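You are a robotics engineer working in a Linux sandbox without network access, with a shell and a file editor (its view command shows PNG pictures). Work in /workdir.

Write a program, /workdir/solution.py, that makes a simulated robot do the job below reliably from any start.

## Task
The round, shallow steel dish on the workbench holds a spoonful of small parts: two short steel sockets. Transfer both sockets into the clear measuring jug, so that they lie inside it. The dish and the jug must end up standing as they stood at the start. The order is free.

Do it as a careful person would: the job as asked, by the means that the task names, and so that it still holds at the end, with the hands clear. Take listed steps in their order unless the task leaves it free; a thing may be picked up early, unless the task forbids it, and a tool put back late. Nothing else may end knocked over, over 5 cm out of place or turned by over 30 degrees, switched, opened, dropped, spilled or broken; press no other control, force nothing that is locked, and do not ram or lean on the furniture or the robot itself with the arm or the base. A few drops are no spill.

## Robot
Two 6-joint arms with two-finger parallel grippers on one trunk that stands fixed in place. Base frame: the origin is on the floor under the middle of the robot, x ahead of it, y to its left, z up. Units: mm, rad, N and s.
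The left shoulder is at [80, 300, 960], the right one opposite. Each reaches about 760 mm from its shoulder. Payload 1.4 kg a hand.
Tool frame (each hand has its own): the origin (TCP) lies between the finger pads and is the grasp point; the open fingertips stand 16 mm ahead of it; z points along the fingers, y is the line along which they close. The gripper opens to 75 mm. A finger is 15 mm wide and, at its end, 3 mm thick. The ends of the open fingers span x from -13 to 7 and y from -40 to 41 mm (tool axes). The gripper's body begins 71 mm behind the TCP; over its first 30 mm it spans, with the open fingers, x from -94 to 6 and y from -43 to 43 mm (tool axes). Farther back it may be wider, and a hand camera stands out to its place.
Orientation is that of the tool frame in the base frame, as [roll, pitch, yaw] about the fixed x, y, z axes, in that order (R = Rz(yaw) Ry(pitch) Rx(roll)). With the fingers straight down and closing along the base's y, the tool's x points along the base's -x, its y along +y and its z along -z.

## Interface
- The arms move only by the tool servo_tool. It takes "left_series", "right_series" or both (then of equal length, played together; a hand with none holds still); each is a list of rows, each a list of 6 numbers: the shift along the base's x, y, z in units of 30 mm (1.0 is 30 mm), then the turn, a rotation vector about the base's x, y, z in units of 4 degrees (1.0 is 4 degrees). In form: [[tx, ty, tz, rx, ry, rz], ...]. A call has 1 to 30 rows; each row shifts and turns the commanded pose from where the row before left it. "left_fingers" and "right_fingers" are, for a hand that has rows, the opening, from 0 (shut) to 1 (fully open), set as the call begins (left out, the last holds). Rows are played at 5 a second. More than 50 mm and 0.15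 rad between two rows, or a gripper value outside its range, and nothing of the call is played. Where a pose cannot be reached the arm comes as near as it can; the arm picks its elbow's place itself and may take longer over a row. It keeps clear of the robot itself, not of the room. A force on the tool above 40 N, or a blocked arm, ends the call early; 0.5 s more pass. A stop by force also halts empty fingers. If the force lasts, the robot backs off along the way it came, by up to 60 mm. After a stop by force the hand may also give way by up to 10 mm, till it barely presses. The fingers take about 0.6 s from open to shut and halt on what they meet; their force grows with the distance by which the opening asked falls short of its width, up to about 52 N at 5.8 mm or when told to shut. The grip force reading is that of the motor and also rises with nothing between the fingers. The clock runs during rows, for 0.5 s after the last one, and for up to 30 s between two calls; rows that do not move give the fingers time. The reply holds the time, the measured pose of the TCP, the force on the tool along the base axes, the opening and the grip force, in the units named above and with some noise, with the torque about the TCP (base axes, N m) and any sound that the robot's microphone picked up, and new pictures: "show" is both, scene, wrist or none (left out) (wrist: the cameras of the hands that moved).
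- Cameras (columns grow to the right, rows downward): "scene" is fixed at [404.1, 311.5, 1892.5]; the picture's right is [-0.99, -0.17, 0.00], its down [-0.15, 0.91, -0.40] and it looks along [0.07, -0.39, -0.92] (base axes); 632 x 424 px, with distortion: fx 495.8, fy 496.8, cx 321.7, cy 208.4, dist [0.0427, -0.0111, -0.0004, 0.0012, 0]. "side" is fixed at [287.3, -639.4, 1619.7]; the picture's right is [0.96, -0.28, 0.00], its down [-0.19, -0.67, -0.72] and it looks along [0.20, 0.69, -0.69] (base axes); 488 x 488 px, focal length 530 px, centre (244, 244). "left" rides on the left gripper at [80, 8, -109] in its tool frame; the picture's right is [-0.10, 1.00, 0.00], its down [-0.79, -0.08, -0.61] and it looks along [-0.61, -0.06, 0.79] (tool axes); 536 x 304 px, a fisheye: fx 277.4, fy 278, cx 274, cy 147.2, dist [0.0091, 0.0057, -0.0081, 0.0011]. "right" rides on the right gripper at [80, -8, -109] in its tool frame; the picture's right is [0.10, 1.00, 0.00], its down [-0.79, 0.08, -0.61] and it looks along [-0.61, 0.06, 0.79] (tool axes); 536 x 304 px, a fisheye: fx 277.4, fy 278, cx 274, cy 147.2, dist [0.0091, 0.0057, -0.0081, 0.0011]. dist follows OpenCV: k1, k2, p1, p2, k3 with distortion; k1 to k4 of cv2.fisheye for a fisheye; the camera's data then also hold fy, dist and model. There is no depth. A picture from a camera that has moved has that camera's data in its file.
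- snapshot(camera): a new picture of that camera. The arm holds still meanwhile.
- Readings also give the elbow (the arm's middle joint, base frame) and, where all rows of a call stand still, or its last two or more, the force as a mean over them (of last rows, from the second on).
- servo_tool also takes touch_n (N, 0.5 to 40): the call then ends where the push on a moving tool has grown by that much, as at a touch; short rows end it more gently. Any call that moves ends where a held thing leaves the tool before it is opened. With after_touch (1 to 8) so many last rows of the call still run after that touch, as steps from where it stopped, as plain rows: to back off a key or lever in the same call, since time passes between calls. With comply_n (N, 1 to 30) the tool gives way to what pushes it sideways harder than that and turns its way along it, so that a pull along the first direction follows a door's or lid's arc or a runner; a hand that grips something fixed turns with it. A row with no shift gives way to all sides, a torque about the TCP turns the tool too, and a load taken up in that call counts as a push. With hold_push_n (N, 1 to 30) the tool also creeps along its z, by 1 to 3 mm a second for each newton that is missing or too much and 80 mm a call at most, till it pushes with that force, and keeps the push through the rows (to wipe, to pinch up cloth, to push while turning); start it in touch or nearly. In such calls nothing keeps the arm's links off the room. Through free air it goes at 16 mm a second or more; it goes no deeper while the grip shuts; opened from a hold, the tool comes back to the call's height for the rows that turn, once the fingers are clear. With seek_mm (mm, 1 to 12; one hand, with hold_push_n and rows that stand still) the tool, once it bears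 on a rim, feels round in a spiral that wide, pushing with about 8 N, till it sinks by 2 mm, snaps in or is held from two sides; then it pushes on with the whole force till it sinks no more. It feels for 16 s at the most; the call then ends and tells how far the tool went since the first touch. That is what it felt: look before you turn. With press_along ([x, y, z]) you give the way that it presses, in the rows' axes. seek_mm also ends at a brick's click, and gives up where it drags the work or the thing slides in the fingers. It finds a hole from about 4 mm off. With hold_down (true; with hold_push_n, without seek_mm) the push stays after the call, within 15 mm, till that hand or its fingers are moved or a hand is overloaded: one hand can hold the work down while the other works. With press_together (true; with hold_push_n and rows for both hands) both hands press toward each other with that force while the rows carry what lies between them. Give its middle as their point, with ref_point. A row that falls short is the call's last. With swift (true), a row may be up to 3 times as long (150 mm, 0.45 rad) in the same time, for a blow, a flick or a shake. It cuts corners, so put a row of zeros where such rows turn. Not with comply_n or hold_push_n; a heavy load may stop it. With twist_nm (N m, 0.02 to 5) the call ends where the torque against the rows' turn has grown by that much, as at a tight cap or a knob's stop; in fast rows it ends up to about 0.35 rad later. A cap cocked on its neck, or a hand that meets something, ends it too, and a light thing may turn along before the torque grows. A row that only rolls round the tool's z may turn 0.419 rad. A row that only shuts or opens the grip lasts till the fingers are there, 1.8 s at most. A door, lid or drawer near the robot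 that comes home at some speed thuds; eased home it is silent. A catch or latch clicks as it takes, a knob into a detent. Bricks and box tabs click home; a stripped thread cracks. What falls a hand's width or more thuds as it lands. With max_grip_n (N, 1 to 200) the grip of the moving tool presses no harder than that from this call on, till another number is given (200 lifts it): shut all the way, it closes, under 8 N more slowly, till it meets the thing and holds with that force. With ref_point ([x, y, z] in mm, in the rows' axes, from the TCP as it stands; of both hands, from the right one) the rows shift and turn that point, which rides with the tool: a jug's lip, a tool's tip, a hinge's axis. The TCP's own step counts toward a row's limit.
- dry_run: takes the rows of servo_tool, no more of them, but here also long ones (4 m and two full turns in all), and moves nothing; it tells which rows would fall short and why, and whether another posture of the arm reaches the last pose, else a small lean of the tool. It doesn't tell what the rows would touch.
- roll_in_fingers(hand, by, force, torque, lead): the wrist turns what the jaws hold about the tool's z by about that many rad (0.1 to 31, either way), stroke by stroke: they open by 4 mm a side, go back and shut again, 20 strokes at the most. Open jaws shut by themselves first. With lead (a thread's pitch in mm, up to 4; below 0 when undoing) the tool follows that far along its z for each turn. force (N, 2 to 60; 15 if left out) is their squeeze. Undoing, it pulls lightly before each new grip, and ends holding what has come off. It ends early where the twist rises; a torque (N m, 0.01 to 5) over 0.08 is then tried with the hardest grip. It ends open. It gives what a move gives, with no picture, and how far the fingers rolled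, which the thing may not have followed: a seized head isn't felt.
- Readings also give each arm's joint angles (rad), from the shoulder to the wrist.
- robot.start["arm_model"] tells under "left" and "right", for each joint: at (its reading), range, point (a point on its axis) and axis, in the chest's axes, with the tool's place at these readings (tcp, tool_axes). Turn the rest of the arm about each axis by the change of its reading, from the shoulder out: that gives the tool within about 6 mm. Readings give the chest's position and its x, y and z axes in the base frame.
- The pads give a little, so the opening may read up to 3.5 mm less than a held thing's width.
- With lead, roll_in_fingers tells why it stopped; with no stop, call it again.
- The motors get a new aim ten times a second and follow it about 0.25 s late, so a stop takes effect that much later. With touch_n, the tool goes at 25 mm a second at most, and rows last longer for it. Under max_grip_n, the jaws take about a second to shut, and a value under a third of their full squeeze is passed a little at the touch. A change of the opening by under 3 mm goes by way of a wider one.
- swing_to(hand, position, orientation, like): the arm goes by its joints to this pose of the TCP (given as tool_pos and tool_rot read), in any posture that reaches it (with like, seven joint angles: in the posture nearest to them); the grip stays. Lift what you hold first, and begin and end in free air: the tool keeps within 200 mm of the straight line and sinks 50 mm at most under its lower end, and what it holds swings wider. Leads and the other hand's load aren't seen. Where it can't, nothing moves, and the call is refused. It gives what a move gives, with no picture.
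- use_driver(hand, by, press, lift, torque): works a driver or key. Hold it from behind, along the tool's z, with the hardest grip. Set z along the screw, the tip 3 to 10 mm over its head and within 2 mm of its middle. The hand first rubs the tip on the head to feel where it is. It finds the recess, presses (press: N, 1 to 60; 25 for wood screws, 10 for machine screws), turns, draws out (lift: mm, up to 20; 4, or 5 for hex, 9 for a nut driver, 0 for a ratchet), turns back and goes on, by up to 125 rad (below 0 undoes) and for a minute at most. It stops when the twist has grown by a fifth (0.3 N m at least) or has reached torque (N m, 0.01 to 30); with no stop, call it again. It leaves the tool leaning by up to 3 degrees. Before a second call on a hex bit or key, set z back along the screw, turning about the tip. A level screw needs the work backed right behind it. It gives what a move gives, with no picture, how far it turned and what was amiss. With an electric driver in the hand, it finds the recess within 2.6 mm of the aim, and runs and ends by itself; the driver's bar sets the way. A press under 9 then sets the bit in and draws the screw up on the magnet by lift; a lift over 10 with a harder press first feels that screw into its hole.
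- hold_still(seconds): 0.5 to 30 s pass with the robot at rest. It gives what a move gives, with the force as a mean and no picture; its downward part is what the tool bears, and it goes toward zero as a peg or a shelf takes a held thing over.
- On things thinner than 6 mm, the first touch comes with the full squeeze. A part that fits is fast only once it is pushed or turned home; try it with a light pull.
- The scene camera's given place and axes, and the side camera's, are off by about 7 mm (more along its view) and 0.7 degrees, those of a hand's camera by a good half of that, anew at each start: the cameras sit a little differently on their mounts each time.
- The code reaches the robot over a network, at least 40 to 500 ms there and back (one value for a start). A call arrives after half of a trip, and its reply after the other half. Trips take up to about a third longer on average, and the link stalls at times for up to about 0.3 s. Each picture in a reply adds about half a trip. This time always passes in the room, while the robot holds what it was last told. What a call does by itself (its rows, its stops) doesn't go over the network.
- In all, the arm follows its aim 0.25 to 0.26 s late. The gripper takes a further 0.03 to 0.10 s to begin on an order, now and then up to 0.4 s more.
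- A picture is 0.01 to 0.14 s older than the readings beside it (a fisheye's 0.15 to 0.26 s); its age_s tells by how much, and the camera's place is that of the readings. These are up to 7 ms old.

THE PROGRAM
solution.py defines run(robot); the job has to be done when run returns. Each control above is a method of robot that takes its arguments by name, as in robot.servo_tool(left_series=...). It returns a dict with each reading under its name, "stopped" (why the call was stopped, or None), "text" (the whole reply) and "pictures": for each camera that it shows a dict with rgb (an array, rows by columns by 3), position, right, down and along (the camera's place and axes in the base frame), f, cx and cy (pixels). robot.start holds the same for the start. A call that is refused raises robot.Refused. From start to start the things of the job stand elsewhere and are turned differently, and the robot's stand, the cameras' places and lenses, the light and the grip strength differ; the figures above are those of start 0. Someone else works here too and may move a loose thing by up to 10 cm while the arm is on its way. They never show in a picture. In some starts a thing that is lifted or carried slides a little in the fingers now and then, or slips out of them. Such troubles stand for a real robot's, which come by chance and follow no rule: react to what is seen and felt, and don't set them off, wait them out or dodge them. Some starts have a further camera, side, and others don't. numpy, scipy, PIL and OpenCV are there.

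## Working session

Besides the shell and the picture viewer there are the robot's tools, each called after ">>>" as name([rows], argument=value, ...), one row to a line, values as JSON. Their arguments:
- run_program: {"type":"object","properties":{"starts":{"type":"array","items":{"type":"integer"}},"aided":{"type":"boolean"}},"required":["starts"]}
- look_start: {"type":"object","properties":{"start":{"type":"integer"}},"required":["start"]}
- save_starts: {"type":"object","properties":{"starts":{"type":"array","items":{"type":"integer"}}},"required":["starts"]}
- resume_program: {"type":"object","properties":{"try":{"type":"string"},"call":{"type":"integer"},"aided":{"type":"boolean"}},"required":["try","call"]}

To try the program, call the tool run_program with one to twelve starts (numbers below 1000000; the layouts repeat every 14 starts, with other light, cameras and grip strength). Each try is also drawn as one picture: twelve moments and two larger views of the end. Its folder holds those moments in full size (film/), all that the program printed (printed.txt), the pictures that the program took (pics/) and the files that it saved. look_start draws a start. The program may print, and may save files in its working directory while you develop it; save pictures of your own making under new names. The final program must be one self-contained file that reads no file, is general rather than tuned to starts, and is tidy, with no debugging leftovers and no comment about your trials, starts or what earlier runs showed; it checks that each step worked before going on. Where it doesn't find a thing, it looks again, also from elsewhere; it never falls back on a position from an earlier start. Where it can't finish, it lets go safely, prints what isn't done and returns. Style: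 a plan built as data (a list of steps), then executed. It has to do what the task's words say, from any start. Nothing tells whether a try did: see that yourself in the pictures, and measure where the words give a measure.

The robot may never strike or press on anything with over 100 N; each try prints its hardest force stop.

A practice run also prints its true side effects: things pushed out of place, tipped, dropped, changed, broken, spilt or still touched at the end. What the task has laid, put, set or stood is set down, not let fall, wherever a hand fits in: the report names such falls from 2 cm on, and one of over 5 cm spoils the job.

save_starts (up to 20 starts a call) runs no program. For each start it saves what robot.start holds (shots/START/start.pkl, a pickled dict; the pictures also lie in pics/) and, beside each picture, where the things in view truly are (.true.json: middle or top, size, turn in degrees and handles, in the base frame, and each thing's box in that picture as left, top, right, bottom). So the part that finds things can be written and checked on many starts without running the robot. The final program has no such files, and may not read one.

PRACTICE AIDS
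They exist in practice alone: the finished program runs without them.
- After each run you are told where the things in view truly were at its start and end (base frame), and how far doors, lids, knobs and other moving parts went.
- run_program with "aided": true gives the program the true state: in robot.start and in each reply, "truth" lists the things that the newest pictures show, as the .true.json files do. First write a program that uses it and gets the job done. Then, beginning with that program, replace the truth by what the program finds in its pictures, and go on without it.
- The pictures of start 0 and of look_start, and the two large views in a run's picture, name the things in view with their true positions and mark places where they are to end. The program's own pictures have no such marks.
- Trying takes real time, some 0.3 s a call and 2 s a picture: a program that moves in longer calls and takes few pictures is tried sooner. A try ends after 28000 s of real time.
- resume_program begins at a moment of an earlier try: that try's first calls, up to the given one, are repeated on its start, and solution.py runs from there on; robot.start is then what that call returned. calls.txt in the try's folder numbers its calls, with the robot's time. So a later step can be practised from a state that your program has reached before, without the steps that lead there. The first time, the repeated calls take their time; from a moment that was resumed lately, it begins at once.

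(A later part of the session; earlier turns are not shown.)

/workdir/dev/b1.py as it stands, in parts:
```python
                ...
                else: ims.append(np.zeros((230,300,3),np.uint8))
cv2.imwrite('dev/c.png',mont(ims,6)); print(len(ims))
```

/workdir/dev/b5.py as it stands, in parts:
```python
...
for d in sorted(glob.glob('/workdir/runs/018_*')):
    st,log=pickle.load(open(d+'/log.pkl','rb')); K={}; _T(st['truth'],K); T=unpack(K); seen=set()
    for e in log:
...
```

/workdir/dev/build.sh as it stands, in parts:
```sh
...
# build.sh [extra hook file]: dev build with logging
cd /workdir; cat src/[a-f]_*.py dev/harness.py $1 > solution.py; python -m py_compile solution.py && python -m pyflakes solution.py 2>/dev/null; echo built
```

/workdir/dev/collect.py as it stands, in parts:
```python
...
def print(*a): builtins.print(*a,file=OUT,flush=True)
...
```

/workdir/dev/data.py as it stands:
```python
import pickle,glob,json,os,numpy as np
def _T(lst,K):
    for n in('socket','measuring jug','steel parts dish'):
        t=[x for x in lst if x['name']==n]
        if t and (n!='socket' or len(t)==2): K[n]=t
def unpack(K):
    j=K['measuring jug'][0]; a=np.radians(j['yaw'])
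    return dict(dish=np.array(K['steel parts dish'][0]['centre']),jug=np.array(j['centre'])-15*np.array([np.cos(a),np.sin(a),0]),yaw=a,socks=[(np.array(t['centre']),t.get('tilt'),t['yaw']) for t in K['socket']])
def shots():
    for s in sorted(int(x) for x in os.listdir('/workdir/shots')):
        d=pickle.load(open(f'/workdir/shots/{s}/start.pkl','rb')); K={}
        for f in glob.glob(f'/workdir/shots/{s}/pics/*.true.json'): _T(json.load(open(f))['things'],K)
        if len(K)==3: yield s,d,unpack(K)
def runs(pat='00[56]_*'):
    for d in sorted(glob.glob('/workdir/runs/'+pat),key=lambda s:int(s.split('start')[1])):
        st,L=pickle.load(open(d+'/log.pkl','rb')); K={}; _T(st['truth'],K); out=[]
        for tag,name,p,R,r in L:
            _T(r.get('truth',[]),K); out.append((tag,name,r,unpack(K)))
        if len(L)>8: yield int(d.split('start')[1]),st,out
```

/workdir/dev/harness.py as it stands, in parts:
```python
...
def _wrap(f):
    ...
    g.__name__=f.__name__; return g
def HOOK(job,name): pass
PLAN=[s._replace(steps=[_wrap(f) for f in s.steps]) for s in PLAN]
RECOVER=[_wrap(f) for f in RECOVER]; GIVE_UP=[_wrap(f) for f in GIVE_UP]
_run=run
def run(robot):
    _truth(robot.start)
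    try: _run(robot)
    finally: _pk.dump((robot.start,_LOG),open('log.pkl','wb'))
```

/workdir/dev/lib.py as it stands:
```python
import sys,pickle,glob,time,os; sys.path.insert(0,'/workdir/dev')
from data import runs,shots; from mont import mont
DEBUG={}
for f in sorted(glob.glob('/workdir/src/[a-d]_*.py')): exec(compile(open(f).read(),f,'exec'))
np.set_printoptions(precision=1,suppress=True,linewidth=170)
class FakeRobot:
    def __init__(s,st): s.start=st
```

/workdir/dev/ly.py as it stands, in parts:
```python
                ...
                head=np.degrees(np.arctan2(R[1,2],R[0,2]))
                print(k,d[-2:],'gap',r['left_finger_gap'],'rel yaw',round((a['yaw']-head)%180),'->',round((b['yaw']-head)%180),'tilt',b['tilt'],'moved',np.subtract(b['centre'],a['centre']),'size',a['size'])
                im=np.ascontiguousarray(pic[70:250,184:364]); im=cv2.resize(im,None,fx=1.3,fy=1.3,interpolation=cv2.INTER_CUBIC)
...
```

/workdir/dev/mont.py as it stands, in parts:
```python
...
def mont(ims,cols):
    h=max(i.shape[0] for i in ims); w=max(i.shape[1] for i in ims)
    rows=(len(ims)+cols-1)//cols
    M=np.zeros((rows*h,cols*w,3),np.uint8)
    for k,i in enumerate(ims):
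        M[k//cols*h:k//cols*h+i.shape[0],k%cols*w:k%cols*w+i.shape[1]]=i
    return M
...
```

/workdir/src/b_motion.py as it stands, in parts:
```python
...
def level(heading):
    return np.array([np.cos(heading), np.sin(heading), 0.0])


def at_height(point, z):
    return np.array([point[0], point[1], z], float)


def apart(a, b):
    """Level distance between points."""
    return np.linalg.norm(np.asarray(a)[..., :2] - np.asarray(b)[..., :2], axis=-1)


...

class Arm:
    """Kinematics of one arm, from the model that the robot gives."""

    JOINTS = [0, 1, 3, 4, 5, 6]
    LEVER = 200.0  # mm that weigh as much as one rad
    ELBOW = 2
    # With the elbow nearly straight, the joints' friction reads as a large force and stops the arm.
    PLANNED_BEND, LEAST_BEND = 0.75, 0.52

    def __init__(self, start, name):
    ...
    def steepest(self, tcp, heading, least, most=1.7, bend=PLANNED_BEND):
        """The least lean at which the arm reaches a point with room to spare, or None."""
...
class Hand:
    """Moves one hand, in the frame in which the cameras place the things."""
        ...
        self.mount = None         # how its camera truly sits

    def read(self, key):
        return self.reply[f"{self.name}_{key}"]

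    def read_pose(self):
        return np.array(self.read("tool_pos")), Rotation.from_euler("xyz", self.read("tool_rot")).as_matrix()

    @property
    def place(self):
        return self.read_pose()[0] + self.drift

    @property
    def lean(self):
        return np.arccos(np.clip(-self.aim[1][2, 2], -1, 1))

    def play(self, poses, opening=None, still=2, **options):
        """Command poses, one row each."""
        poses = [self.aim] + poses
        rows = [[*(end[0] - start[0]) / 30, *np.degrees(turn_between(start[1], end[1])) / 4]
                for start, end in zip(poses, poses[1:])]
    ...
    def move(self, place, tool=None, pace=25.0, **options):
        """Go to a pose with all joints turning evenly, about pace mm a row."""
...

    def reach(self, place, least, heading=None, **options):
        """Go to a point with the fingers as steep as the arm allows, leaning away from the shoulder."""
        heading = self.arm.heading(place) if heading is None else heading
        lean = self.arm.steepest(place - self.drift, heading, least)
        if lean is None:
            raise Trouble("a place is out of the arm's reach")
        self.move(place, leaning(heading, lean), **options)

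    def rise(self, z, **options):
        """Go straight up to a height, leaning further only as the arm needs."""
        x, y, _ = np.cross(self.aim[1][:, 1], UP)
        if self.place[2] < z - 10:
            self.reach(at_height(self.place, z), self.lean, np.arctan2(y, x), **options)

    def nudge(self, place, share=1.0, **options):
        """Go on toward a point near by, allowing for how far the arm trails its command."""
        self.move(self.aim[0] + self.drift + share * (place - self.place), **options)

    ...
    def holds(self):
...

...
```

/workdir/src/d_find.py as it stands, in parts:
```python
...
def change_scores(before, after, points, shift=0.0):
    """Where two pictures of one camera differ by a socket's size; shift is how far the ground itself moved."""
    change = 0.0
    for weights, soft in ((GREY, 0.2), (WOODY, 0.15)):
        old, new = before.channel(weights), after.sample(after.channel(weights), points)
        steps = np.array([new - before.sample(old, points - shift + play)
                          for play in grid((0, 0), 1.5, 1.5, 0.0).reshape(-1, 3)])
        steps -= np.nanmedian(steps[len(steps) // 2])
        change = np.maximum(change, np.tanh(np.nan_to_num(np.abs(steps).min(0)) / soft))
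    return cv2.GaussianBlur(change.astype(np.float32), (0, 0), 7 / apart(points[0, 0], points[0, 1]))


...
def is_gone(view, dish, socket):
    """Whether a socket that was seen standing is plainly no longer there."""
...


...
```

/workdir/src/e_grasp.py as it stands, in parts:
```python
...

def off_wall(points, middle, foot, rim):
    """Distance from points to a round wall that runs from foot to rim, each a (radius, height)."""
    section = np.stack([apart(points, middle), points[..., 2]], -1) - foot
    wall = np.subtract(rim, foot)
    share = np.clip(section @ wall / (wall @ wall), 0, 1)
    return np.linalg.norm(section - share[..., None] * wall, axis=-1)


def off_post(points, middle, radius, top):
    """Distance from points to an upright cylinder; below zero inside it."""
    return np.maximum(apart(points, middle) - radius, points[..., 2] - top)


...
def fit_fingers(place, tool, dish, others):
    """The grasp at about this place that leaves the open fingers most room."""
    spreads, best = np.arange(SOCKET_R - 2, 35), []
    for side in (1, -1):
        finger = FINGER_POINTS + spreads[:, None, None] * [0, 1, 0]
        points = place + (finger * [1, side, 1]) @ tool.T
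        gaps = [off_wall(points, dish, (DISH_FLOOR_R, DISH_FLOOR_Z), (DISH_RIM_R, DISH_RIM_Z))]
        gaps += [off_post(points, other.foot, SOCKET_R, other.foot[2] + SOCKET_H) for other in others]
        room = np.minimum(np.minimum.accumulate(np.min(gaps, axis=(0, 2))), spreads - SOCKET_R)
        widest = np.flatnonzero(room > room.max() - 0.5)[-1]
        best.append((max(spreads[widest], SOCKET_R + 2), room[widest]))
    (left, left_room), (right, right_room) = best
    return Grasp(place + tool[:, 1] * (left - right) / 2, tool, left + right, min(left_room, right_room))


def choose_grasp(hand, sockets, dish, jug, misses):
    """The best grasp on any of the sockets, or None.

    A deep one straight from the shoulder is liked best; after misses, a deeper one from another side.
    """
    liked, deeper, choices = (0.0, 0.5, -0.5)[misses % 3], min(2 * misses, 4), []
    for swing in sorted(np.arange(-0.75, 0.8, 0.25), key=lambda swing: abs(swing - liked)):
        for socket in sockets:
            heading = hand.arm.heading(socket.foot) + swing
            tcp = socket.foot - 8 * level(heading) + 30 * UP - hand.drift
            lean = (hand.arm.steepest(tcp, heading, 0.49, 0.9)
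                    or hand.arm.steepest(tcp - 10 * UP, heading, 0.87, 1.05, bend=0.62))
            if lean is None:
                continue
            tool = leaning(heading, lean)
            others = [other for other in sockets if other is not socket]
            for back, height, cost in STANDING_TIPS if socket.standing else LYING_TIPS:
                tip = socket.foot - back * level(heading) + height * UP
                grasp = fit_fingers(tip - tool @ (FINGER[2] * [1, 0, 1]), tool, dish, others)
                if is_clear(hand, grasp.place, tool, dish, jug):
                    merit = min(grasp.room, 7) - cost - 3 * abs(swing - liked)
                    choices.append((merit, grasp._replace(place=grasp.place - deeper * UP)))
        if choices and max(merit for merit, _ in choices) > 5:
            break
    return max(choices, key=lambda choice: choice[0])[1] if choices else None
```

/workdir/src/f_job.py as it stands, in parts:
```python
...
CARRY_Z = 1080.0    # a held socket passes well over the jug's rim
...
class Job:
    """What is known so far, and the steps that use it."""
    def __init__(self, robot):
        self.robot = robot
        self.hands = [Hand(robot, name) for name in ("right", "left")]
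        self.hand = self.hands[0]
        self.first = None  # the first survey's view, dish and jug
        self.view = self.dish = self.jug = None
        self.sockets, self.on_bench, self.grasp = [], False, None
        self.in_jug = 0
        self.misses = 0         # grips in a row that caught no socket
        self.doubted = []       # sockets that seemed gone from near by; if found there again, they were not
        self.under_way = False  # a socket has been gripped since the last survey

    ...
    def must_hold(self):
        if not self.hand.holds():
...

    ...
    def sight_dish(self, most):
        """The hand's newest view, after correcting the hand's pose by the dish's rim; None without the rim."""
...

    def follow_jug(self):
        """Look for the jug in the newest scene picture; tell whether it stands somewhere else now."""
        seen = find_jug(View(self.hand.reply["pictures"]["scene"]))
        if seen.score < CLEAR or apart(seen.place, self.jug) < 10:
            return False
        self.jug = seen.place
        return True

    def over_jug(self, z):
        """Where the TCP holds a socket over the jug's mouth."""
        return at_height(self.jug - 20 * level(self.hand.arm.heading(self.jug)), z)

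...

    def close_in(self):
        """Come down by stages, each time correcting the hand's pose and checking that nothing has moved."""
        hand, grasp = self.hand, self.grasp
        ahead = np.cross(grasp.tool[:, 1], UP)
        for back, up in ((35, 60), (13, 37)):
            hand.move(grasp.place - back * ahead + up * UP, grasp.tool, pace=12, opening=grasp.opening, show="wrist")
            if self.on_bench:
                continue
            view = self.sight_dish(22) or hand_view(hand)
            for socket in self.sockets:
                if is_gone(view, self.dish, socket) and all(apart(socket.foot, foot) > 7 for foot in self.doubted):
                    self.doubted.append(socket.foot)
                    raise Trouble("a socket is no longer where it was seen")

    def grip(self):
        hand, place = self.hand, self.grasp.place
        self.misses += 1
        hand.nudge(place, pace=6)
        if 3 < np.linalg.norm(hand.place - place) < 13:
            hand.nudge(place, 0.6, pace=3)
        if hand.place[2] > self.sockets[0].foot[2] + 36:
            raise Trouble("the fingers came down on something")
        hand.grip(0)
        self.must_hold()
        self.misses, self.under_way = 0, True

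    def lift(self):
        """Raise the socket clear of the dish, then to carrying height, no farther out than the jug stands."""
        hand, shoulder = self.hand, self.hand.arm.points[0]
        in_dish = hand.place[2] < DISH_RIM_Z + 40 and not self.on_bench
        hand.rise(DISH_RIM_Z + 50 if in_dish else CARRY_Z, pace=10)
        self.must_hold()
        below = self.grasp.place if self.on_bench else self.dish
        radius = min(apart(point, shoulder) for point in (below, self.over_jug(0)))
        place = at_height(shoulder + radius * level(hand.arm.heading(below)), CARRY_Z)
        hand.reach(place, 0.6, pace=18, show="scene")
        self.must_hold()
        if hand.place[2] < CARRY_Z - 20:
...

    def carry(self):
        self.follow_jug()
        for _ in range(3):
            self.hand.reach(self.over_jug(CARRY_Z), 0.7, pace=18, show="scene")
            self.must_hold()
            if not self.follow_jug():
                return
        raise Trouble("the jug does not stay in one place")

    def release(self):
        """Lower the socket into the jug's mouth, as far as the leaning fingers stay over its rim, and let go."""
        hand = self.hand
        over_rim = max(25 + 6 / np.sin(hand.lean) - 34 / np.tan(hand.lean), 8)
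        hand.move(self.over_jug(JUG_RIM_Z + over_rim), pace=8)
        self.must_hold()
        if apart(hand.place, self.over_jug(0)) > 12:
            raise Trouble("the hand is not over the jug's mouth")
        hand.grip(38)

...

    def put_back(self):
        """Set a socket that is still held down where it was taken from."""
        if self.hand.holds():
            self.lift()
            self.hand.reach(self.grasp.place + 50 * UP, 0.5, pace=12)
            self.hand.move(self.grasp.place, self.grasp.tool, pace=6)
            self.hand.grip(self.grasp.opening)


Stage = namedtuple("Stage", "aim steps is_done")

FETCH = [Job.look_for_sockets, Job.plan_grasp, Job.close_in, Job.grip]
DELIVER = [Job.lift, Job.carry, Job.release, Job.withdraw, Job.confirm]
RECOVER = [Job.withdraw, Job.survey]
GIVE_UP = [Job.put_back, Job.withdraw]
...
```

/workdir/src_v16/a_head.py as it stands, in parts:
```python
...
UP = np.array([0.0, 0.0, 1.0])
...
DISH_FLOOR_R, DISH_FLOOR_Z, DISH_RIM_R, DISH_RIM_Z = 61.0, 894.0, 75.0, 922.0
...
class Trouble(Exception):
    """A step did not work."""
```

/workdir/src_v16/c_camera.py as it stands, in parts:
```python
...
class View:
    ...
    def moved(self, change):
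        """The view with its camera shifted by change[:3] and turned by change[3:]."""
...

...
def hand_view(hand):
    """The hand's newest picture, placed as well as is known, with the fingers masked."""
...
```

```bash
cd /workdir; grep -H "^   lift" runs/01[4-9]*/trace.txt runs/02[01]*/trace.txt | grep -E "trail \[[^]]* -(1[6-9]|[2-9][0-9])\.[0-9 ]\]" | cut -c1-130; python - <<'E'
def sub(path,old,new):
    s=open(path).read(); assert s.count(old)==1,(path,old,s.count(old)); open(path,'w').write(s.replace(old,new))
p='src/e_grasp.py'
s=open(p).read()
a=s.index("def off_wall("); b=s.index("def off_post(")
s=s[:a]+'''def off_wall(points, dish, from_inside):
    """Distance from points to the dish's wall; below zero for those that lie through it."""
    section = np.stack([apart(points, dish) - DISH_FLOOR_R, points[..., 2] - DISH_FLOOR_Z], -1)
    wall = np.array([DISH_RIM_R - DISH_FLOOR_R, DISH_RIM_Z - DISH_FLOOR_Z])
    share = np.clip(section @ wall / (wall @ wall), 0, 1)
    offset = section - share[..., None] * wall
    through = (share < 1) & ((offset[..., 0] > 0) == from_inside)
    return np.linalg.norm(offset, axis=-1) * np.where(through, -1, 1)


'''+s[b:]
open(p,'w').write(s)
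sub(p,"        gaps = [off_wall(points, dish, (DISH_FLOOR_R, DISH_FLOOR_Z), (DISH_RIM_R, DISH_RIM_Z))]\n",
"        gaps = [off_wall(points, dish, apart(place, dish) < DISH_FLOOR_R + 5)]\n")
sub(p,"merit = min(grasp.room, 7) - cost - 3 * abs(swing - liked)","merit = min(grasp.room, 7) - cost - 3 * abs(swing - liked) - 2 * (not socket.standing)")

p='src/b_motion.py'
sub(p,'''    def reach(self, place, least, heading=None, **options):''','''    def reach(self, place, least, heading=None, bend=Arm.PLANNED_BEND, **options):''')
sub(p,"lean = self.arm.steepest(place - self.drift, heading, least)","lean = self.arm.steepest(place - self.drift, heading, least, bend=bend)")
sub(p,'''        x, y, _ = np.cross(self.aim[1][:, 1], UP)
        if self.place[2] < z - 10:
            self.reach(at_height(self.place, z), self.lean, np.arctan2(y, x), **options)
''','''        if self.place[2] < z - 10:
            self.reach(at_height(self.place, z), *lean_and_heading(self.aim[1]), **options)
''')
sub(p,'''    @property
    def lean(self):
        return np.arccos(np.clip(-self.aim[1][2, 2], -1, 1))

''','')
sub(p,'''class Arm:
''','''def lean_and_heading(tool):
    x, y, _ = np.cross(tool[:, 1], UP)
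    return np.arccos(np.clip(-tool[2, 2], -1, 1)), np.arctan2(y, x)


class Arm:
''')

p='src/f_job.py'
s=open(p).read()
a=s.index("    def close_in(self):"); b=s.index("    def carry(self):")
s=s[:a]+'''    def close_in(self):
        """Come down by stages, each time correcting the hand's pose and checking that nothing has moved."""
        hand, grasp = self.hand, self.grasp
        lean, heading = lean_and_heading(grasp.tool)
        for back, up in ((35, 60), (13, 37)):
            place = grasp.place - back * level(heading) + up * UP
            hand.reach(place, lean, heading, bend=0.6, pace=12, opening=grasp.opening, show="wrist")
            if not self.on_bench:
                self.check_sockets(self.sight_dish(22) or hand_view(hand))

    def grip(self):
        hand, place = self.hand, self.grasp.place
        self.misses += 1
        hand.nudge(place, tool=self.grasp.tool, pace=6)
        if 3 < np.linalg.norm(hand.place - place) < 13:
            hand.nudge(place, 0.6, pace=3)
        before = hand.place
        if before[2] > self.sockets[0].foot[2] + 36:
            raise Trouble("the fingers came down on something")
        hand.grip(0)
        self.must_hold()
        if np.linalg.norm(hand.place - before) > 14:
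            raise Trouble("the fingers have caught something that pulls the hand aside")
        self.under_way = True

    def lift(self):
        """Raise the socket clear of the dish, then to carrying height."""
        hand = self.hand
        hand.rise(CARRY_Z if self.on_bench else DISH_RIM_Z + 50, pace=10)
        self.must_hold()
        hand.reach(self.over_source(), 0.6, pace=18, show="scene")
        self.must_hold()
        if hand.place[2] < CARRY_Z - 25:
            raise Trouble("the hand sags under more than a socket's weight")
        self.misses = 0

'''+s[b:]
a=s.index("    def put_back(self):"); b=s.index("Stage = namedtuple")
s=s[:a]+'''    def put_back(self):
        """Set what is still held down where it was taken from."""
        hand, grasp = self.hand, self.grasp
        if not hand.holds():
            return
        if hand.place[2] > 1000:
            hand.rise(CARRY_Z, pace=12)
            hand.reach(self.over_source(), 0.6, pace=18)
            hand.reach(grasp.place + 50 * UP, *lean_and_heading(grasp.tool), pace=12)
        hand.move(grasp.place, grasp.tool, pace=6)
        hand.grip(grasp.opening)


'''+s[b:]
a=s.index("RECOVER = ")
s=s[:a]+'''RECOVER = [Job.put_back, Job.withdraw, Job.survey]
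MOST_TROUBLES = 14

PLAN = [
    Stage("find the dish and the jug", [Job.clear_hands, Job.survey], lambda job: job.view is not None),
    Stage("pick up the first socket", FETCH, lambda job: job.in_jug + job.hand.holds() >= 1),
    Stage("put the first socket into the jug", DELIVER, lambda job: job.in_jug >= 1),
    Stage("pick up the second socket", FETCH, lambda job: job.in_jug + job.hand.holds() >= 2),
    Stage("put the second socket into the jug", DELIVER, lambda job: job.in_jug >= 2),
]


def attempt(job, steps):
    """Run steps until one fails; tell whether all worked."""
    for step in steps:
        try:
            step(job)
        except (Trouble, job.robot.Refused) as trouble:
            print(f"{step.__name__}: {trouble}")
            return False
    return True


def stages_left(job):
    return [stage for stage in PLAN if not stage.is_done(job)]


def run(robot):
    """Always work on the first stage that is not done; after a trouble, let go safely and look anew."""
    job, troubles = Job(robot), 0
    while stages_left(job) and troubles < MOST_TROUBLES:
        if not attempt(job, stages_left(job)[0].steps):
            troubles += 1
            if not any(attempt(job, RECOVER) for _ in range(4)):
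                break
    if stages_left(job):
        print("Not done: " + "; ".join(stage.aim for stage in stages_left(job)) + ".")
    else:
        print("Both sockets lie in the jug.")
'''
open(p,'w').write(s)
sub(p,'''    def follow_jug(self):''','''    def check_sockets(self, view):
        for socket in self.sockets:
            if is_gone(view, self.dish, socket) and all(apart(socket.foot, foot) > 7 for foot in self.doubted):
                self.doubted.append(socket.foot)
                raise Trouble("a socket is no longer where it was seen")

    def follow_jug(self):''')
sub(p,'''    def over_jug(self, z):''','''    def over_source(self):
        """A place at carrying height over where the socket is taken from, no farther out than the jug stands."""
        shoulder, below = self.hand.arm.points[0], self.grasp.place if self.on_bench else self.dish
        radius = min(apart(point, shoulder) for point in (below, self.over_jug(0)))
        return at_height(shoulder + radius * level(self.hand.arm.heading(below)), CARRY_Z)

    def over_jug(self, z):''')
sub(p,'''        over_rim = max(25 + 6 / np.sin(hand.lean) - 34 / np.tan(hand.lean), 8)
''','''        lean, _ = lean_and_heading(hand.aim[1])
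        over_rim = max(25 + 6 / np.sin(lean) - 34 / np.tan(lean), 8)
''')
sub(p,"# grips in a row that caught no socket","# grips in a row that brought no socket up")
p='dev/harness.py'
sub(p,"; GIVE_UP=[_wrap(f) for f in GIVE_UP]","")
sub(p,'''def HOOK(job,name): pass
''','''def HOOK(job,name): pass
_grip=Hand.grip
def _g(self,opening):
    if opening: return _grip(self,opening)
    self.play([],0,still=5,show='wrist')
Hand.grip=_g
''')
E
sh dev/build.sh dev/hook_dish.py
```

```text
runs/014_start38/trace.txt:   lift l 90.3 at [ 655.3  124.7 1062.6] trail [  1.4   1.7 -17.4] lean 60 q4 0.796 F [-0.1, -0.2, -2.0
runs/014_start44/trace.txt:   lift l 30.8 at [ 638.8   78.7 1060.7] trail [  0.8   1.7 -19.3] lean 60 q4 0.85 F [0.8, -0.4, -2.1] 
runs/015_start41/trace.txt:   lift l 68.6 at [664.3 159.6 947.3] trail [ -3.2   1.2 -17.7] lean 48 q4 0.805 F [0.5, 0.3, -2.2] gap
runs/016_start58/trace.txt:   lift l 30.2 at [ 613.7   45.3 1062.5] trail [ -1.3   2.3 -17.5] lean 60 q4 0.864 F [3.2, -0.8, -1.0]
runs/016_start63/trace.txt:   lift l 121.5 at [ 631.4   81.4 1062.4] trail [  0.7   1.7 -17.6] lean 62 q4 0.801 F [4.6, -0.9, -0.9
runs/019_start66/trace.txt:   lift l 84.4 at [ 641.4  123.8 1062.7] trail [ -1.6  -0.2 -17.3] lean 60 q4 0.813 F [-0.7, 0.0, -1.8]
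runs/020_start63/trace.txt:   lift r 312.4 at [ 605.5   71.  1061.6] trail [  0.5  -0.5 -18.4] lean 70 q4 0.824 F [-1.0, -0.1, -2.
runs/020_start71/trace.txt:   lift l 282.5 at [ 651.4   30.2 1062.5] trail [  1.6   0.3 -17.5] lean 66 q4 0.822 F [0.4, -0.8, -1.9
runs/020_start72/trace.txt:   lift r 217.7 at [ 649.6  -66.7 1064. ] trail [  1.    1.2 -16. ] lean 66 q4 0.81 F [2.6, 1.1, -2.1] 
runs/021_start74/trace.txt:   lift l 300.1 at [582.8  81.4 951.4] trail [ -4.9   5.  -20.6] lean 38 q4 0.745 F [7.8, -3.3, 0.3] ga
runs/021_start74/trace.txt:   lift l 302.7 at [ 598.5  117.3 1046.8] trail [ -6.4   0.2 -33.2] lean 52 q4 0.738 F [-0.5, 0.3, -4.5
runs/021_start74/trace.txt:   lift l 304.1 at [ 591.4  119.2 1049.6] trail [ -7.1   1.9 -30.4] lean 52 q4 0.819 F [8.1, -3.0, 1.1]
runs/021_start74/trace.txt:   lift l 323.8 at [ 578.  -124.2 1023.7] trail [ -4.4   3.3 -56.3] lean 75 q4 0.812 F [8.6, -6.6, -0.9
runs/021_start74/trace.txt:   lift l 328.0 at [ 600.5  116.6 1042.9] trail [ -4.4  -0.5 -37.1] lean 52 q4 0.777 F [4.4, -2.3, -2.0
runs/021_start74/trace.txt:   lift l 329.4 at [ 594.9  117.1 1046. ] trail [ -5.6   0.5 -34. ] lean 52 q4 0.813 F [7.8, -2.7, 1.1]
runs/021_start74/trace.txt:   lift l 330.9 at [ 597.1  116.9 1056.7] trail [ -7.9  -0.1 -23.3] lean 52 q4 0.787 F [-3.9, 2.5, -5.8
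runs/021_start74/trace.txt:   lift l 332.4 at [ 591.   117.5 1041.7] trail [ -6.1   0.6 -38.3] lean 52 q4 0.853 F [6.9, -2.2, 0.0]
runs/021_start76/trace.txt:   lift l 264.8 at [641.5 100.6 955.7] trail [ -0.4   1.4 -16.3] lean 50 q4 0.785 F [0.6, 0.2, -3.3] ga
built
```

>>> run_program(starts=[46,73,74,76,77,78], aided=true)

```text
start 46: the program ran to its end; ended at 331 s after 141 calls; force stops 0; side effects: none; picture: runs/022_start46/film.png
truly, at the start (base frame, mm): socket middle [589.0, 95.0, 908.0], turned -180.0 degrees; measuring jug middle [612.0, -165.0, 952.0], turned 178.0 degrees; socket middle [589.0, 145.0, 908.0], turned -180.0 degrees; steel parts dish middle [599.0, 120.0, 901.0], turned 180.0 degrees; vernier caliper middle [695.0, 450.0, 882.0], turned -90.0 degrees; caliper slide middle [705.0, 516.0, 884.0], slid to 20.0 (shut 0.0, open 150.0); sanding block middle [805.0, -150.0, 895.0], turned -100.0 degrees
truly, at the end (base frame, mm): socket middle [653.0, -145.0, 895.0], turned 22.0 degrees; measuring jug middle [612.0, -165.0, 952.0], turned 179.0 degrees; socket middle [631.0, -190.0, 894.0], turned -149.0 degrees; caliper slide middle [705.0, 516.0, 884.0], slid to 20.0 (shut 0.0, open 150.0); vernier caliper middle [695.0, 450.0, 882.0], turned -90.0 degrees
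truly, parts that move: caliper slide slides from 0 (shut) to 150 (open) mm: 20 at the start, 20 to 20 on the way, 20 at the end; parts scale tare button slides from 0 (shut) to 2 (open) mm: -0 at the start, -0 to -0 on the way, -0 at the end; middle workbench drawer slides from 0 (shut) to 565 (open) mm: 0 at the start, 0 to 0 on the way, 0 at the end; left workbench drawer slides from 0 (shut) to 565 (open) mm: 0 at the start, 0 to 0 on the way, 0 at the end
lift: staged drop
close_in: a socket is no longer where it was seen
lift: staged drop
lift: staged drop
lift: staged drop
grip: no socket is between the fingers
lift: staged drop
grip: no socket is between the fingers
Both sockets lie in the jug.

start 73: the program ran to its end; ended at 487 s after 203 calls; force stops 0; side effects: none; picture: runs/022_start73/film.png
truly, at the start (base frame, mm): socket middle [586.0, 195.0, 908.0], turned -180.0 degrees; measuring jug middle [610.0, 33.0, 952.0], turned -34.0 degrees; socket middle [586.0, 245.0, 908.0], turned -180.0 degrees; steel parts dish middle [596.0, 220.0, 901.0], turned 180.0 degrees; vernier caliper middle [695.0, 550.0, 882.0], turned -90.0 degrees; caliper slide middle [705.0, 616.0, 884.0], slid to 20.0 (shut 0.0, open 150.0)
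truly, at the end (base frame, mm): socket middle [554.0, 234.0, 905.0], turned 133.0 degrees; measuring jug middle [610.0, 33.0, 952.0], turned -34.0 degrees; socket middle [629.0, 35.0, 898.0], turned -40.0 degrees; steel parts dish middle [596.0, 218.0, 901.0], turned 179.0 degrees
truly, parts that move: caliper slide slides from 0 (shut) to 150 (open) mm: 20 at the start, 20 to 20 on the way, 20 at the end; parts scale tare button slides from 0 (shut) to 2 (open) mm: -0 at the start, -0 to -0 on the way, -0 at the end; middle workbench drawer slides from 0 (shut) to 565 (open) mm: 0 at the start, 0 to 0 on the way, 0 at the end; left workbench drawer slides from 0 (shut) to 565 (open) mm: 0 at the start, 0 to 0 on the way, 0 at the end
lift: staged drop
lift: staged drop
lift: a move ended early: stopped in row 10 (left hand): the held thing left the tool; the commanded pose is now the measured one
lift: staged drop
lift: staged drop
grip: no socket is between the fingers
grip: no socket is between the fingers
grip: no socket is between the fingers
grip: no socket is between the fingers
grip: no socket is between the fingers
grip: no socket is between the fingers
grip: no socket is between the fingers
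grip: no socket is between the fingers
grip: no socket is between the fingers
Not done: pick up the second socket; put the second socket into the jug.

start 74: the program ran to its end; ended at 357 s after 137 calls; force stops 0; side effects: none; picture: runs/022_start74/film.png
truly, at the start (base frame, mm): socket middle [589.0, 95.0, 908.0], turned -180.0 degrees; measuring jug middle [612.0, -165.0, 952.0], turned 178.0 degrees; socket middle [589.0, 145.0, 908.0], turned -180.0 degrees; steel parts dish middle [599.0, 120.0, 901.0], turned 180.0 degrees; vernier caliper middle [695.0, 450.0, 882.0], turned -90.0 degrees; caliper slide middle [705.0, 516.0, 884.0], slid to 20.0 (shut 0.0, open 150.0); sanding block middle [805.0, -150.0, 895.0], turned -100.0 degrees
truly, at the end (base frame, mm): socket middle [654.0, -184.0, 898.0], turned 34.0 degrees; measuring jug middle [613.0, -165.0, 952.0], turned 178.0 degrees; socket middle [657.0, -160.0, 896.0], turned -106.0 degrees; caliper slide middle [705.0, 516.0, 884.0], slid to 20.0 (shut 0.0, open 150.0); vernier caliper middle [695.0, 450.0, 882.0], turned -90.0 degrees
truly, parts that move: caliper slide slides from 0 (shut) to 150 (open) mm: 20 at the start, 20 to 20 on the way, 20 at the end; parts scale tare button slides from 0 (shut) to 2 (open) mm: -0 at the start, -0 to -0 on the way, -0 at the end; middle workbench drawer slides from 0 (shut) to 565 (open) mm: 0 at the start, 0 to 0 on the way, 0 at the end; left workbench drawer slides from 0 (shut) to 565 (open) mm: 0 at the start, 0 to 0 on the way, 0 at the end
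lift: staged drop
lift: staged drop
lift: staged drop
lift: staged drop
grip: no socket is between the fingers
lift: staged drop
lift: a move ended early: stopped in row 10 (left hand): the held thing left the tool; the commanded pose is now the measured one
Both sockets lie in the jug.

start 76: the program ran to its end; ended at 326 s after 121 calls; force stops 0; side effects: none; picture: runs/022_start76/film.png
truly, at the start (base frame, mm): socket middle [618.0, 95.0, 908.0], turned -180.0 degrees; measuring jug middle [667.0, -123.0, 952.0], turned -87.0 degrees; socket middle [618.0, 145.0, 908.0], turned -180.0 degrees; steel parts dish middle [628.0, 120.0, 901.0], turned 180.0 degrees; vernier caliper middle [695.0, 450.0, 882.0], turned -90.0 degrees; caliper slide middle [705.0, 516.0, 884.0], slid to 20.0 (shut 0.0, open 150.0)
truly, at the end (base frame, mm): socket middle [654.0, -79.0, 895.0], turned 109.0 degrees; measuring jug middle [666.0, -123.0, 952.0], turned -87.0 degrees; socket middle [656.0, -136.0, 894.0], turned -83.0 degrees
truly, parts that move: caliper slide slides from 0 (shut) to 150 (open) mm: 20 at the start, 20 to 20 on the way, 20 at the end; parts scale tare button slides from 0 (shut) to 2 (open) mm: -0 at the start, -0 to -0 on the way, -0 at the end; middle workbench drawer slides from 0 (shut) to 565 (open) mm: 0 at the start, 0 to 0 on the way, 0 at the end; left workbench drawer slides from 0 (shut) to 565 (open) mm: 0 at the start, 0 to 0 on the way, 0 at the end
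lift: a move ended early: stopped in row 9 (left hand): the held thing left the tool; the commanded pose is now the measured one
lift: staged drop
lift: staged drop
lift: staged drop
lift: staged drop
grip: no socket is between the fingers
Both sockets lie in the jug.

start 77: the program ran to its end; ended at 353 s after 144 calls; force stops 0; side effects: none; picture: runs/022_start77/film.png
truly, at the start (base frame, mm): socket middle [610.0, 204.0, 908.0], turned -180.0 degrees; measuring jug middle [568.0, -111.0, 952.0], turned 152.0 degrees; socket middle [610.0, 254.0, 908.0], turned -180.0 degrees; steel parts dish middle [620.0, 229.0, 901.0], turned 180.0 degrees; vernier caliper middle [645.0, 500.0, 882.0], turned -90.0 degrees; caliper slide middle [655.0, 566.0, 884.0], slid to 20.0 (shut 0.0, open 150.0); parts scale tare button middle [840.0, 315.0, 899.0], slid to -0.0 (shut 0.0, open 2.0); middle workbench drawer middle [745.0, -50.0, 755.0], slid to 0.0 (shut 0.0, open 565.0); left workbench drawer middle [745.0, 555.0, 755.0], slid to 0.0 (shut 0.0, open 565.0)
truly, at the end (base frame, mm): socket middle [580.0, -101.0, 895.0], turned 33.0 degrees; measuring jug middle [567.0, -111.0, 952.0], turned 152.0 degrees; socket middle [610.0, -133.0, 898.0], turned -10.0 degrees; vernier caliper middle [645.0, 500.0, 882.0], turned -90.0 degrees; caliper slide middle [655.0, 566.0, 884.0], slid to 20.0 (shut 0.0, open 150.0); steel parts dish middle [620.0, 229.0, 901.0], turned 179.0 degrees
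truly, parts that move: caliper slide slides from 0 (shut) to 150 (open) mm: 20 at the start, 20 to 20 on the way, 20 at the end; parts scale tare button slides from 0 (shut) to 2 (open) mm: -0 at the start, -0 to -0 on the way, -0 at the end; middle workbench drawer slides from 0 (shut) to 565 (open) mm: 0 at the start, 0 to 0 on the way, 0 at the end; left workbench drawer slides from 0 (shut) to 565 (open) mm: 0 at the start, 0 to 0 on the way, 0 at the end
lift: staged drop
close_in: a socket is no longer where it was seen
lift: staged drop
lift: staged drop
lift: staged drop
grip: no socket is between the fingers
grip: no socket is between the fingers
lift: staged drop
Both sockets lie in the jug.

start 78: the program ran to its end; ended at 360 s after 138 calls; force stops 0; side effects: none; picture: runs/022_start78/film.png
truly, at the start (base frame, mm): socket middle [610.0, 219.0, 908.0], turned -180.0 degrees; measuring jug middle [588.0, -89.0, 952.0], turned 41.0 degrees; socket middle [610.0, 269.0, 908.0], turned -180.0 degrees; steel parts dish middle [620.0, 244.0, 901.0], turned 180.0 degrees; vernier caliper middle [645.0, 500.0, 882.0], turned -90.0 degrees; caliper slide middle [655.0, 566.0, 884.0], slid to 20.0 (shut 0.0, open 150.0); parts scale tare button middle [840.0, 315.0, 899.0], slid to -0.0 (shut 0.0, open 2.0); middle workbench drawer middle [745.0, -50.0, 755.0], slid to 0.0 (shut 0.0, open 565.0)
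truly, at the end (base frame, mm): socket middle [604.0, -97.0, 895.0], turned -108.0 degrees; measuring jug middle [588.0, -89.0, 952.0], turned 41.0 degrees; socket middle [571.0, -112.0, 894.0], turned -113.0 degrees; vernier caliper middle [645.0, 500.0, 882.0], turned -90.0 degrees; caliper slide middle [655.0, 566.0, 884.0], slid to 20.0 (shut 0.0, open 150.0); steel parts dish middle [621.0, 244.0, 901.0], turned -180.0 degrees
truly, parts that move: caliper slide slides from 0 (shut) to 150 (open) mm: 20 at the start, 20 to 20 on the way, 20 at the end; parts scale tare button slides from 0 (shut) to 2 (open) mm: -0 at the start, -0 to -0 on the way, -0 at the end; middle workbench drawer slides from 0 (shut) to 565 (open) mm: 0 at the start, 0 to 0 on the way, 0 at the end; left workbench drawer slides from 0 (shut) to 565 (open) mm: 0 at the start, 0 to 0 on the way, 0 at the end
lift: staged drop
lift: staged drop
lift: staged drop
grip: no socket is between the fingers
lift: staged drop
lift: staged drop
lift: a move ended early: stopped in row 9 (left hand): the held thing left the tool; the commanded pose is now the measured one
Both sockets lie in the jug.
```

```bash
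cd /workdir; python dev/gr.py '022_start7[346]' | cut -c1-280 | sed 's/gone \[\[[^G]*\]\] at/at/'; cat > dev/b6.py <<'E'
import sys; sys.path.insert(0,'/workdir/dev')
from lib import *
ims=[]
for d in sorted(glob.glob('/workdir/runs/022_*')):
    st,log=pickle.load(open(d+'/log.pkl','rb'))
    for i,e in enumerate(log):
        if e[1]=='scene': continue
        step,name,drift,twist,r=e
        if step=='grip' and name in r.get('pictures',{}):
            nxt=[x for x in log[i+1:i+4] if x[1]!='scene' and x[0]=='lift' and x[4]['stopped']]
            g=r[name+'_finger_gap']
            if not 16<g<30 or nxt:
                im=cv2.resize(r['pictures'][name]['rgb'][60:200,200:350,::-1],None,fx=2,fy=2,interpolation=cv2.INTER_CUBIC)
                im=np.uint8(255*(im/255.)**0.7)
                cv2.putText(im,d[-2:]+f' {i} g{g}'+(' lost' if nxt else ''),(5,20),0,0.6,(0,255,255),2); ims.append(im)
cv2.imwrite('dev/c.png',mont(ims,6)); print(len(ims))
E
python dev/b6.py
```

```text
/workdir/runs/022_start73
[([586,195,908],0),([586,245,908],0)] S [[[575.0,194.0],1.64,0.92,0.42],[[579.5,245.0],1.27,0.97,0.28]] G[570.4 194.9 915.8] 44.0 8.1 swing 0.0 at[573.5 193.  915.9] L28 gap 21.9 !lift staged drop
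[([624,190,905],90),([586,245,908],0)] S [[[614.0,192.5],1.64,0.73,0.48],[[579.5,246.5],1.22,0.91,0.28]] G[576.7 241. 913.8] 54.0 10.0 swing 0.51 at[579.  241.3 913.2] L28 gap 22.6 !lift staged drop
[([624,190,905],90),([626,239,904],80)] S [[[614.0,239.0],2.12,0.77,0.58],[[614.0,192.5],1.66,0.73,0.48]] G[609.7 241.4 908.6] 41.0 7.0 swing -0.5 at[613.7 241.7 912.2] L32 gap 25.8 !lift a move ended early: s
[([623,186,905],90),([627,216,904],86)] S [[[614.0,189.5],2.22,0.85,0.58],[[614.0,216.5],2.21,0.8,0.59]] G[610.8 224.1 908.7] 44.0 -1.5 swing -0.01 at[612.8 227.1 911.7] L30 gap 22.8
[([623,183,905],90),([629,35,898],180)] S [[[611.0,183.5],2.12,0.77,0.58]] G[607.2 189.8 911.9] 43.0 6.2 swing -0.76 at[610.3 190.7 912.4] L40 gap 27.8 !lift staged drop
[([568,220,905],90),([629,35,898],180)] S [[[563.0,215.0],1.78,0.56,0.55]] G[559.7 213.3 910.8] 59.0 14.9 swing 0.5 at[561.6 217.6 912.6] L28 gap 27.2 !lift staged drop
[([574,189,905],76),([629,35,898],180)] S [[[566.0,182.0],2.0,0.74,0.56]] G[569.6 191.6 908.8] 49.0 1.0 swing -0.52 at[577.1 192.3 912.1] L28 gap 12.1 !grip no socket is between
[([573,207,905],90),([629,35,898],180)] S [[[570.5,203.5],1.79,0.68,0.53]] G[567.7 208.6 908.8] 59.0 11.7 swing -0.01 at[571.8 209.  912.4] L28 gap 0.1 !grip no socket is between
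[([553,206,905],90),([629,35,898],180)] S [[[548.0,213.0],1.5,0.52,0.5]] G[545.1 209.9 908.8] 48.0 7.3 swing 0.51 at[550.4 211.4 912.2] L28 gap 12.1 !grip no socket is between
[([553,212,905],76),([629,35,898],180)] S [[[550.5,214.5],0.9,0.4,0.35]] G[547.5 219.1 908.8] 50.0 7.5 swing -0.01 at[553.1 216.7 912.1] L28 gap 12.1 !grip no socket is between
[([550,221,905],90),([629,35,898],180)] S [[[549.5,222.0],1.58,0.59,0.5]] G[546. 223.6 908.8] 50.0 9.0 swing -0.0 at[551.9 226.1 911.9] L28 gap 12.2 !grip no socket is between
[([552,231,905],90),([629,35,898],180)] S [[[554.0,231.0],1.71,0.61,0.52]] G[550.9 225.1 908.8] 51.0 6.4 swing 0.26 at[555.2 224.2 912.2] L28 gap 11.9 !grip no socket is between
[([553,225,905],76),([629,35,898],180)] S [[[552.0,225.5],1.09,0.54,0.37]] G[552.4 232.1 908.8] 53.0 6.6 swing -0.51 at[560.2 230.  912.4] L28 gap 12.9 !grip no socket is between
[([554,238,905],90),([629,35,898],180)] S [[[553.0,236.0],1.54,0.4,0.54]] G[549.2 236.4 908.8] 48.0 7.5 swing -0.25 at[556.4 234.5 913.9] L28 gap 11.9 !grip no socket is between
[([559,239,905],76),([629,35,898],180)] S [[[560.0,237.0],1.19,0.42,0.44]] G[558.9 229.6 908.8] 55.0 7.0 swing 0.51 at[560.6 234.5 912.6] L28 gap 12.0 !grip no socket is between
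/workdir/runs/022_start74
[([589,95,908],0),([589,145,908],0)] S [[[596.0,91.5],1.44,0.94,0.35],[[594.5,142.5],1.34,0.93,0.32]] G[590. 143.8 915.8] 48.0 10.1 swing 0.0 at[592.4 143.4 917.6] L28 gap 22.3 !lift staged drop
[([589,95,908],0),([637,124,904],82)] S [[[639.5,123.0],2.17,0.87,0.57],[[594.5,90.0],1.4,0.86,0.37]] G[587.2 95.1 913.4] 56.0 8.4 swing 0.5 at[589.8  94.5 915.2] L34 gap 22.2 !lift staged drop
[([628,94,905],90),([639,124,904],90)] S [[[644.0,120.0],2.29,0.75,0.62],[[633.5,94.5],2.01,0.67,0.58]] G[636.9 133.4 906.5] 33.0 1.7 swing -0.77 at[639.6 131.3 913.2] L50 gap 26.2 !lift staged drop
[([628,94,905],90),([643,116,904],90)] S [[[633.5,95.0],2.24,0.72,0.62],[[647.0,114.5],1.93,0.52,0.59]] G[616.4 96.3 906.5] 52.0 4.3 swing 0.76 at[624.   93.1 912.8] L50 gap 28.0
[([654,-183,898],180),([644,118,904],90)] S [[[644.5,113.5],2.22,0.7,0.62]] G[636.9 113.8 911.9] 48.0 6.7 swing 0.0 at[639.2 110.4 912.3] L40 gap 22.7 !lift staged drop
[([654,-183,898],180),([643,113,904],90)] S [[[645.5,110.5],2.25,0.71,0.62]] G[637.7 112.5 909.6] 47.0 7.8 swing 0.25 at[637.4 111.4 912.4] L42 gap 12.4 !grip no socket is between
[([654,-183,898],180),([645,115,904],80)] S [[[647.0,111.5],2.4,0.79,0.64]] G[637.6 111.5 907.6] 50.0 7.0 swing -0.25 at[640.  110.2 912.1] L42 gap 23.0 !lift staged drop
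[([654,-183,898],180),([644,101,904],90)] S [[[648.0,101.0],2.19,0.69,0.61]] G[640.8 104.5 907.6] 46.0 6.6 swing -0.0 at[643.9 101.  912.1] L42 gap 23.4 !lift a move ended early: s
[([654,-183,898],180),([645,103,905],74)] S [[[646.5,101.0],2.32,0.77,0.62]] G[639.5 105. 907.6] 47.0 7.5 swing -0.0 at[640.8 105.  912.6] L42 gap 22.6
/workdir/runs/022_start76
[([618,95,908],0),([618,145,908],0)] S [[[617.5,135.0],1.22,0.95,0.26],[[620.5,82.5],0.94,0.9,0.1]] G[611.7 136.2 915.6] 49.0 10.2 swing 0.0 at[614.  135.3 914.4] L32 gap 22.5 !lift a move ended early: s
[([618,95,908],0),([618,145,908],0)] S [[[617.5,135.0],1.25,0.97,0.27],[[617.5,84.0],0.9,0.86,0.1]] G[610.4 134. 913.3] 45.0 7.7 swing 0.51 at[614.5 130.7 912.6] L36 gap 22.8 !lift staged drop
[([618,95,908],0),([639,163,904],90)] S [[[635.5,154.5],2.06,0.82,0.56],[[619.0,85.5],0.92,0.87,0.11]] G[614. 92.2 910.9] 49.0 9.5 swing -0.51 at[615.8  88.2 912.3] L40 gap 22.1 !lift staged drop
[([643,78,905],90),([639,163,904],90)] S [[[636.5,153.0],2.08,0.86,0.55],[[644.0,70.5],1.72,0.79,0.48]] G[642.2 82.8 909.8] 55.0 6.9 swing -0.52 at[649.4  80.6 914.3] L48 gap 24.1 !lift staged drop
[([654,86,905],90),([638,161,904],80)] S [[[635.0,151.5],2.16,0.84,0.57],[[656.0,78.0],1.61,0.78,0.45]] G[651.4 89.1 910.1] 55.0 7.8 swing -0.26 at[653.4  88.5 912. ] L46 gap 25.2 !lift staged drop
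[([657,91,905],90),([638,161,904],80)] S [[[635.0,151.5],2.16,0.85,0.57],[[654.5,79.5],1.39,0.63,0.43]] G[648.2 86.8 906.8] 50.0 9.5 swing -0.51 at[654.6  83.9 911.3] L48 gap 22.0
[([663,-83,895],90),([638,161,904],80)] S [[[633.5,151.5],2.25,0.88,0.58]] G[625.9 144.2 912.4] 50.0 2.0 swing 0.02 at[629.5 141.3 912.1] L34 gap 12.4 !grip no socket is between
[([663,-83,895],90),([654,141,904],90)] S [[[652.5,132.0],2.05,0.75,0.57]] G[645.1 126.2 909.4] 60.0 11.9 swing 0.51 at[652.1 123.9 911.1] L44 gap 25.9
20
```

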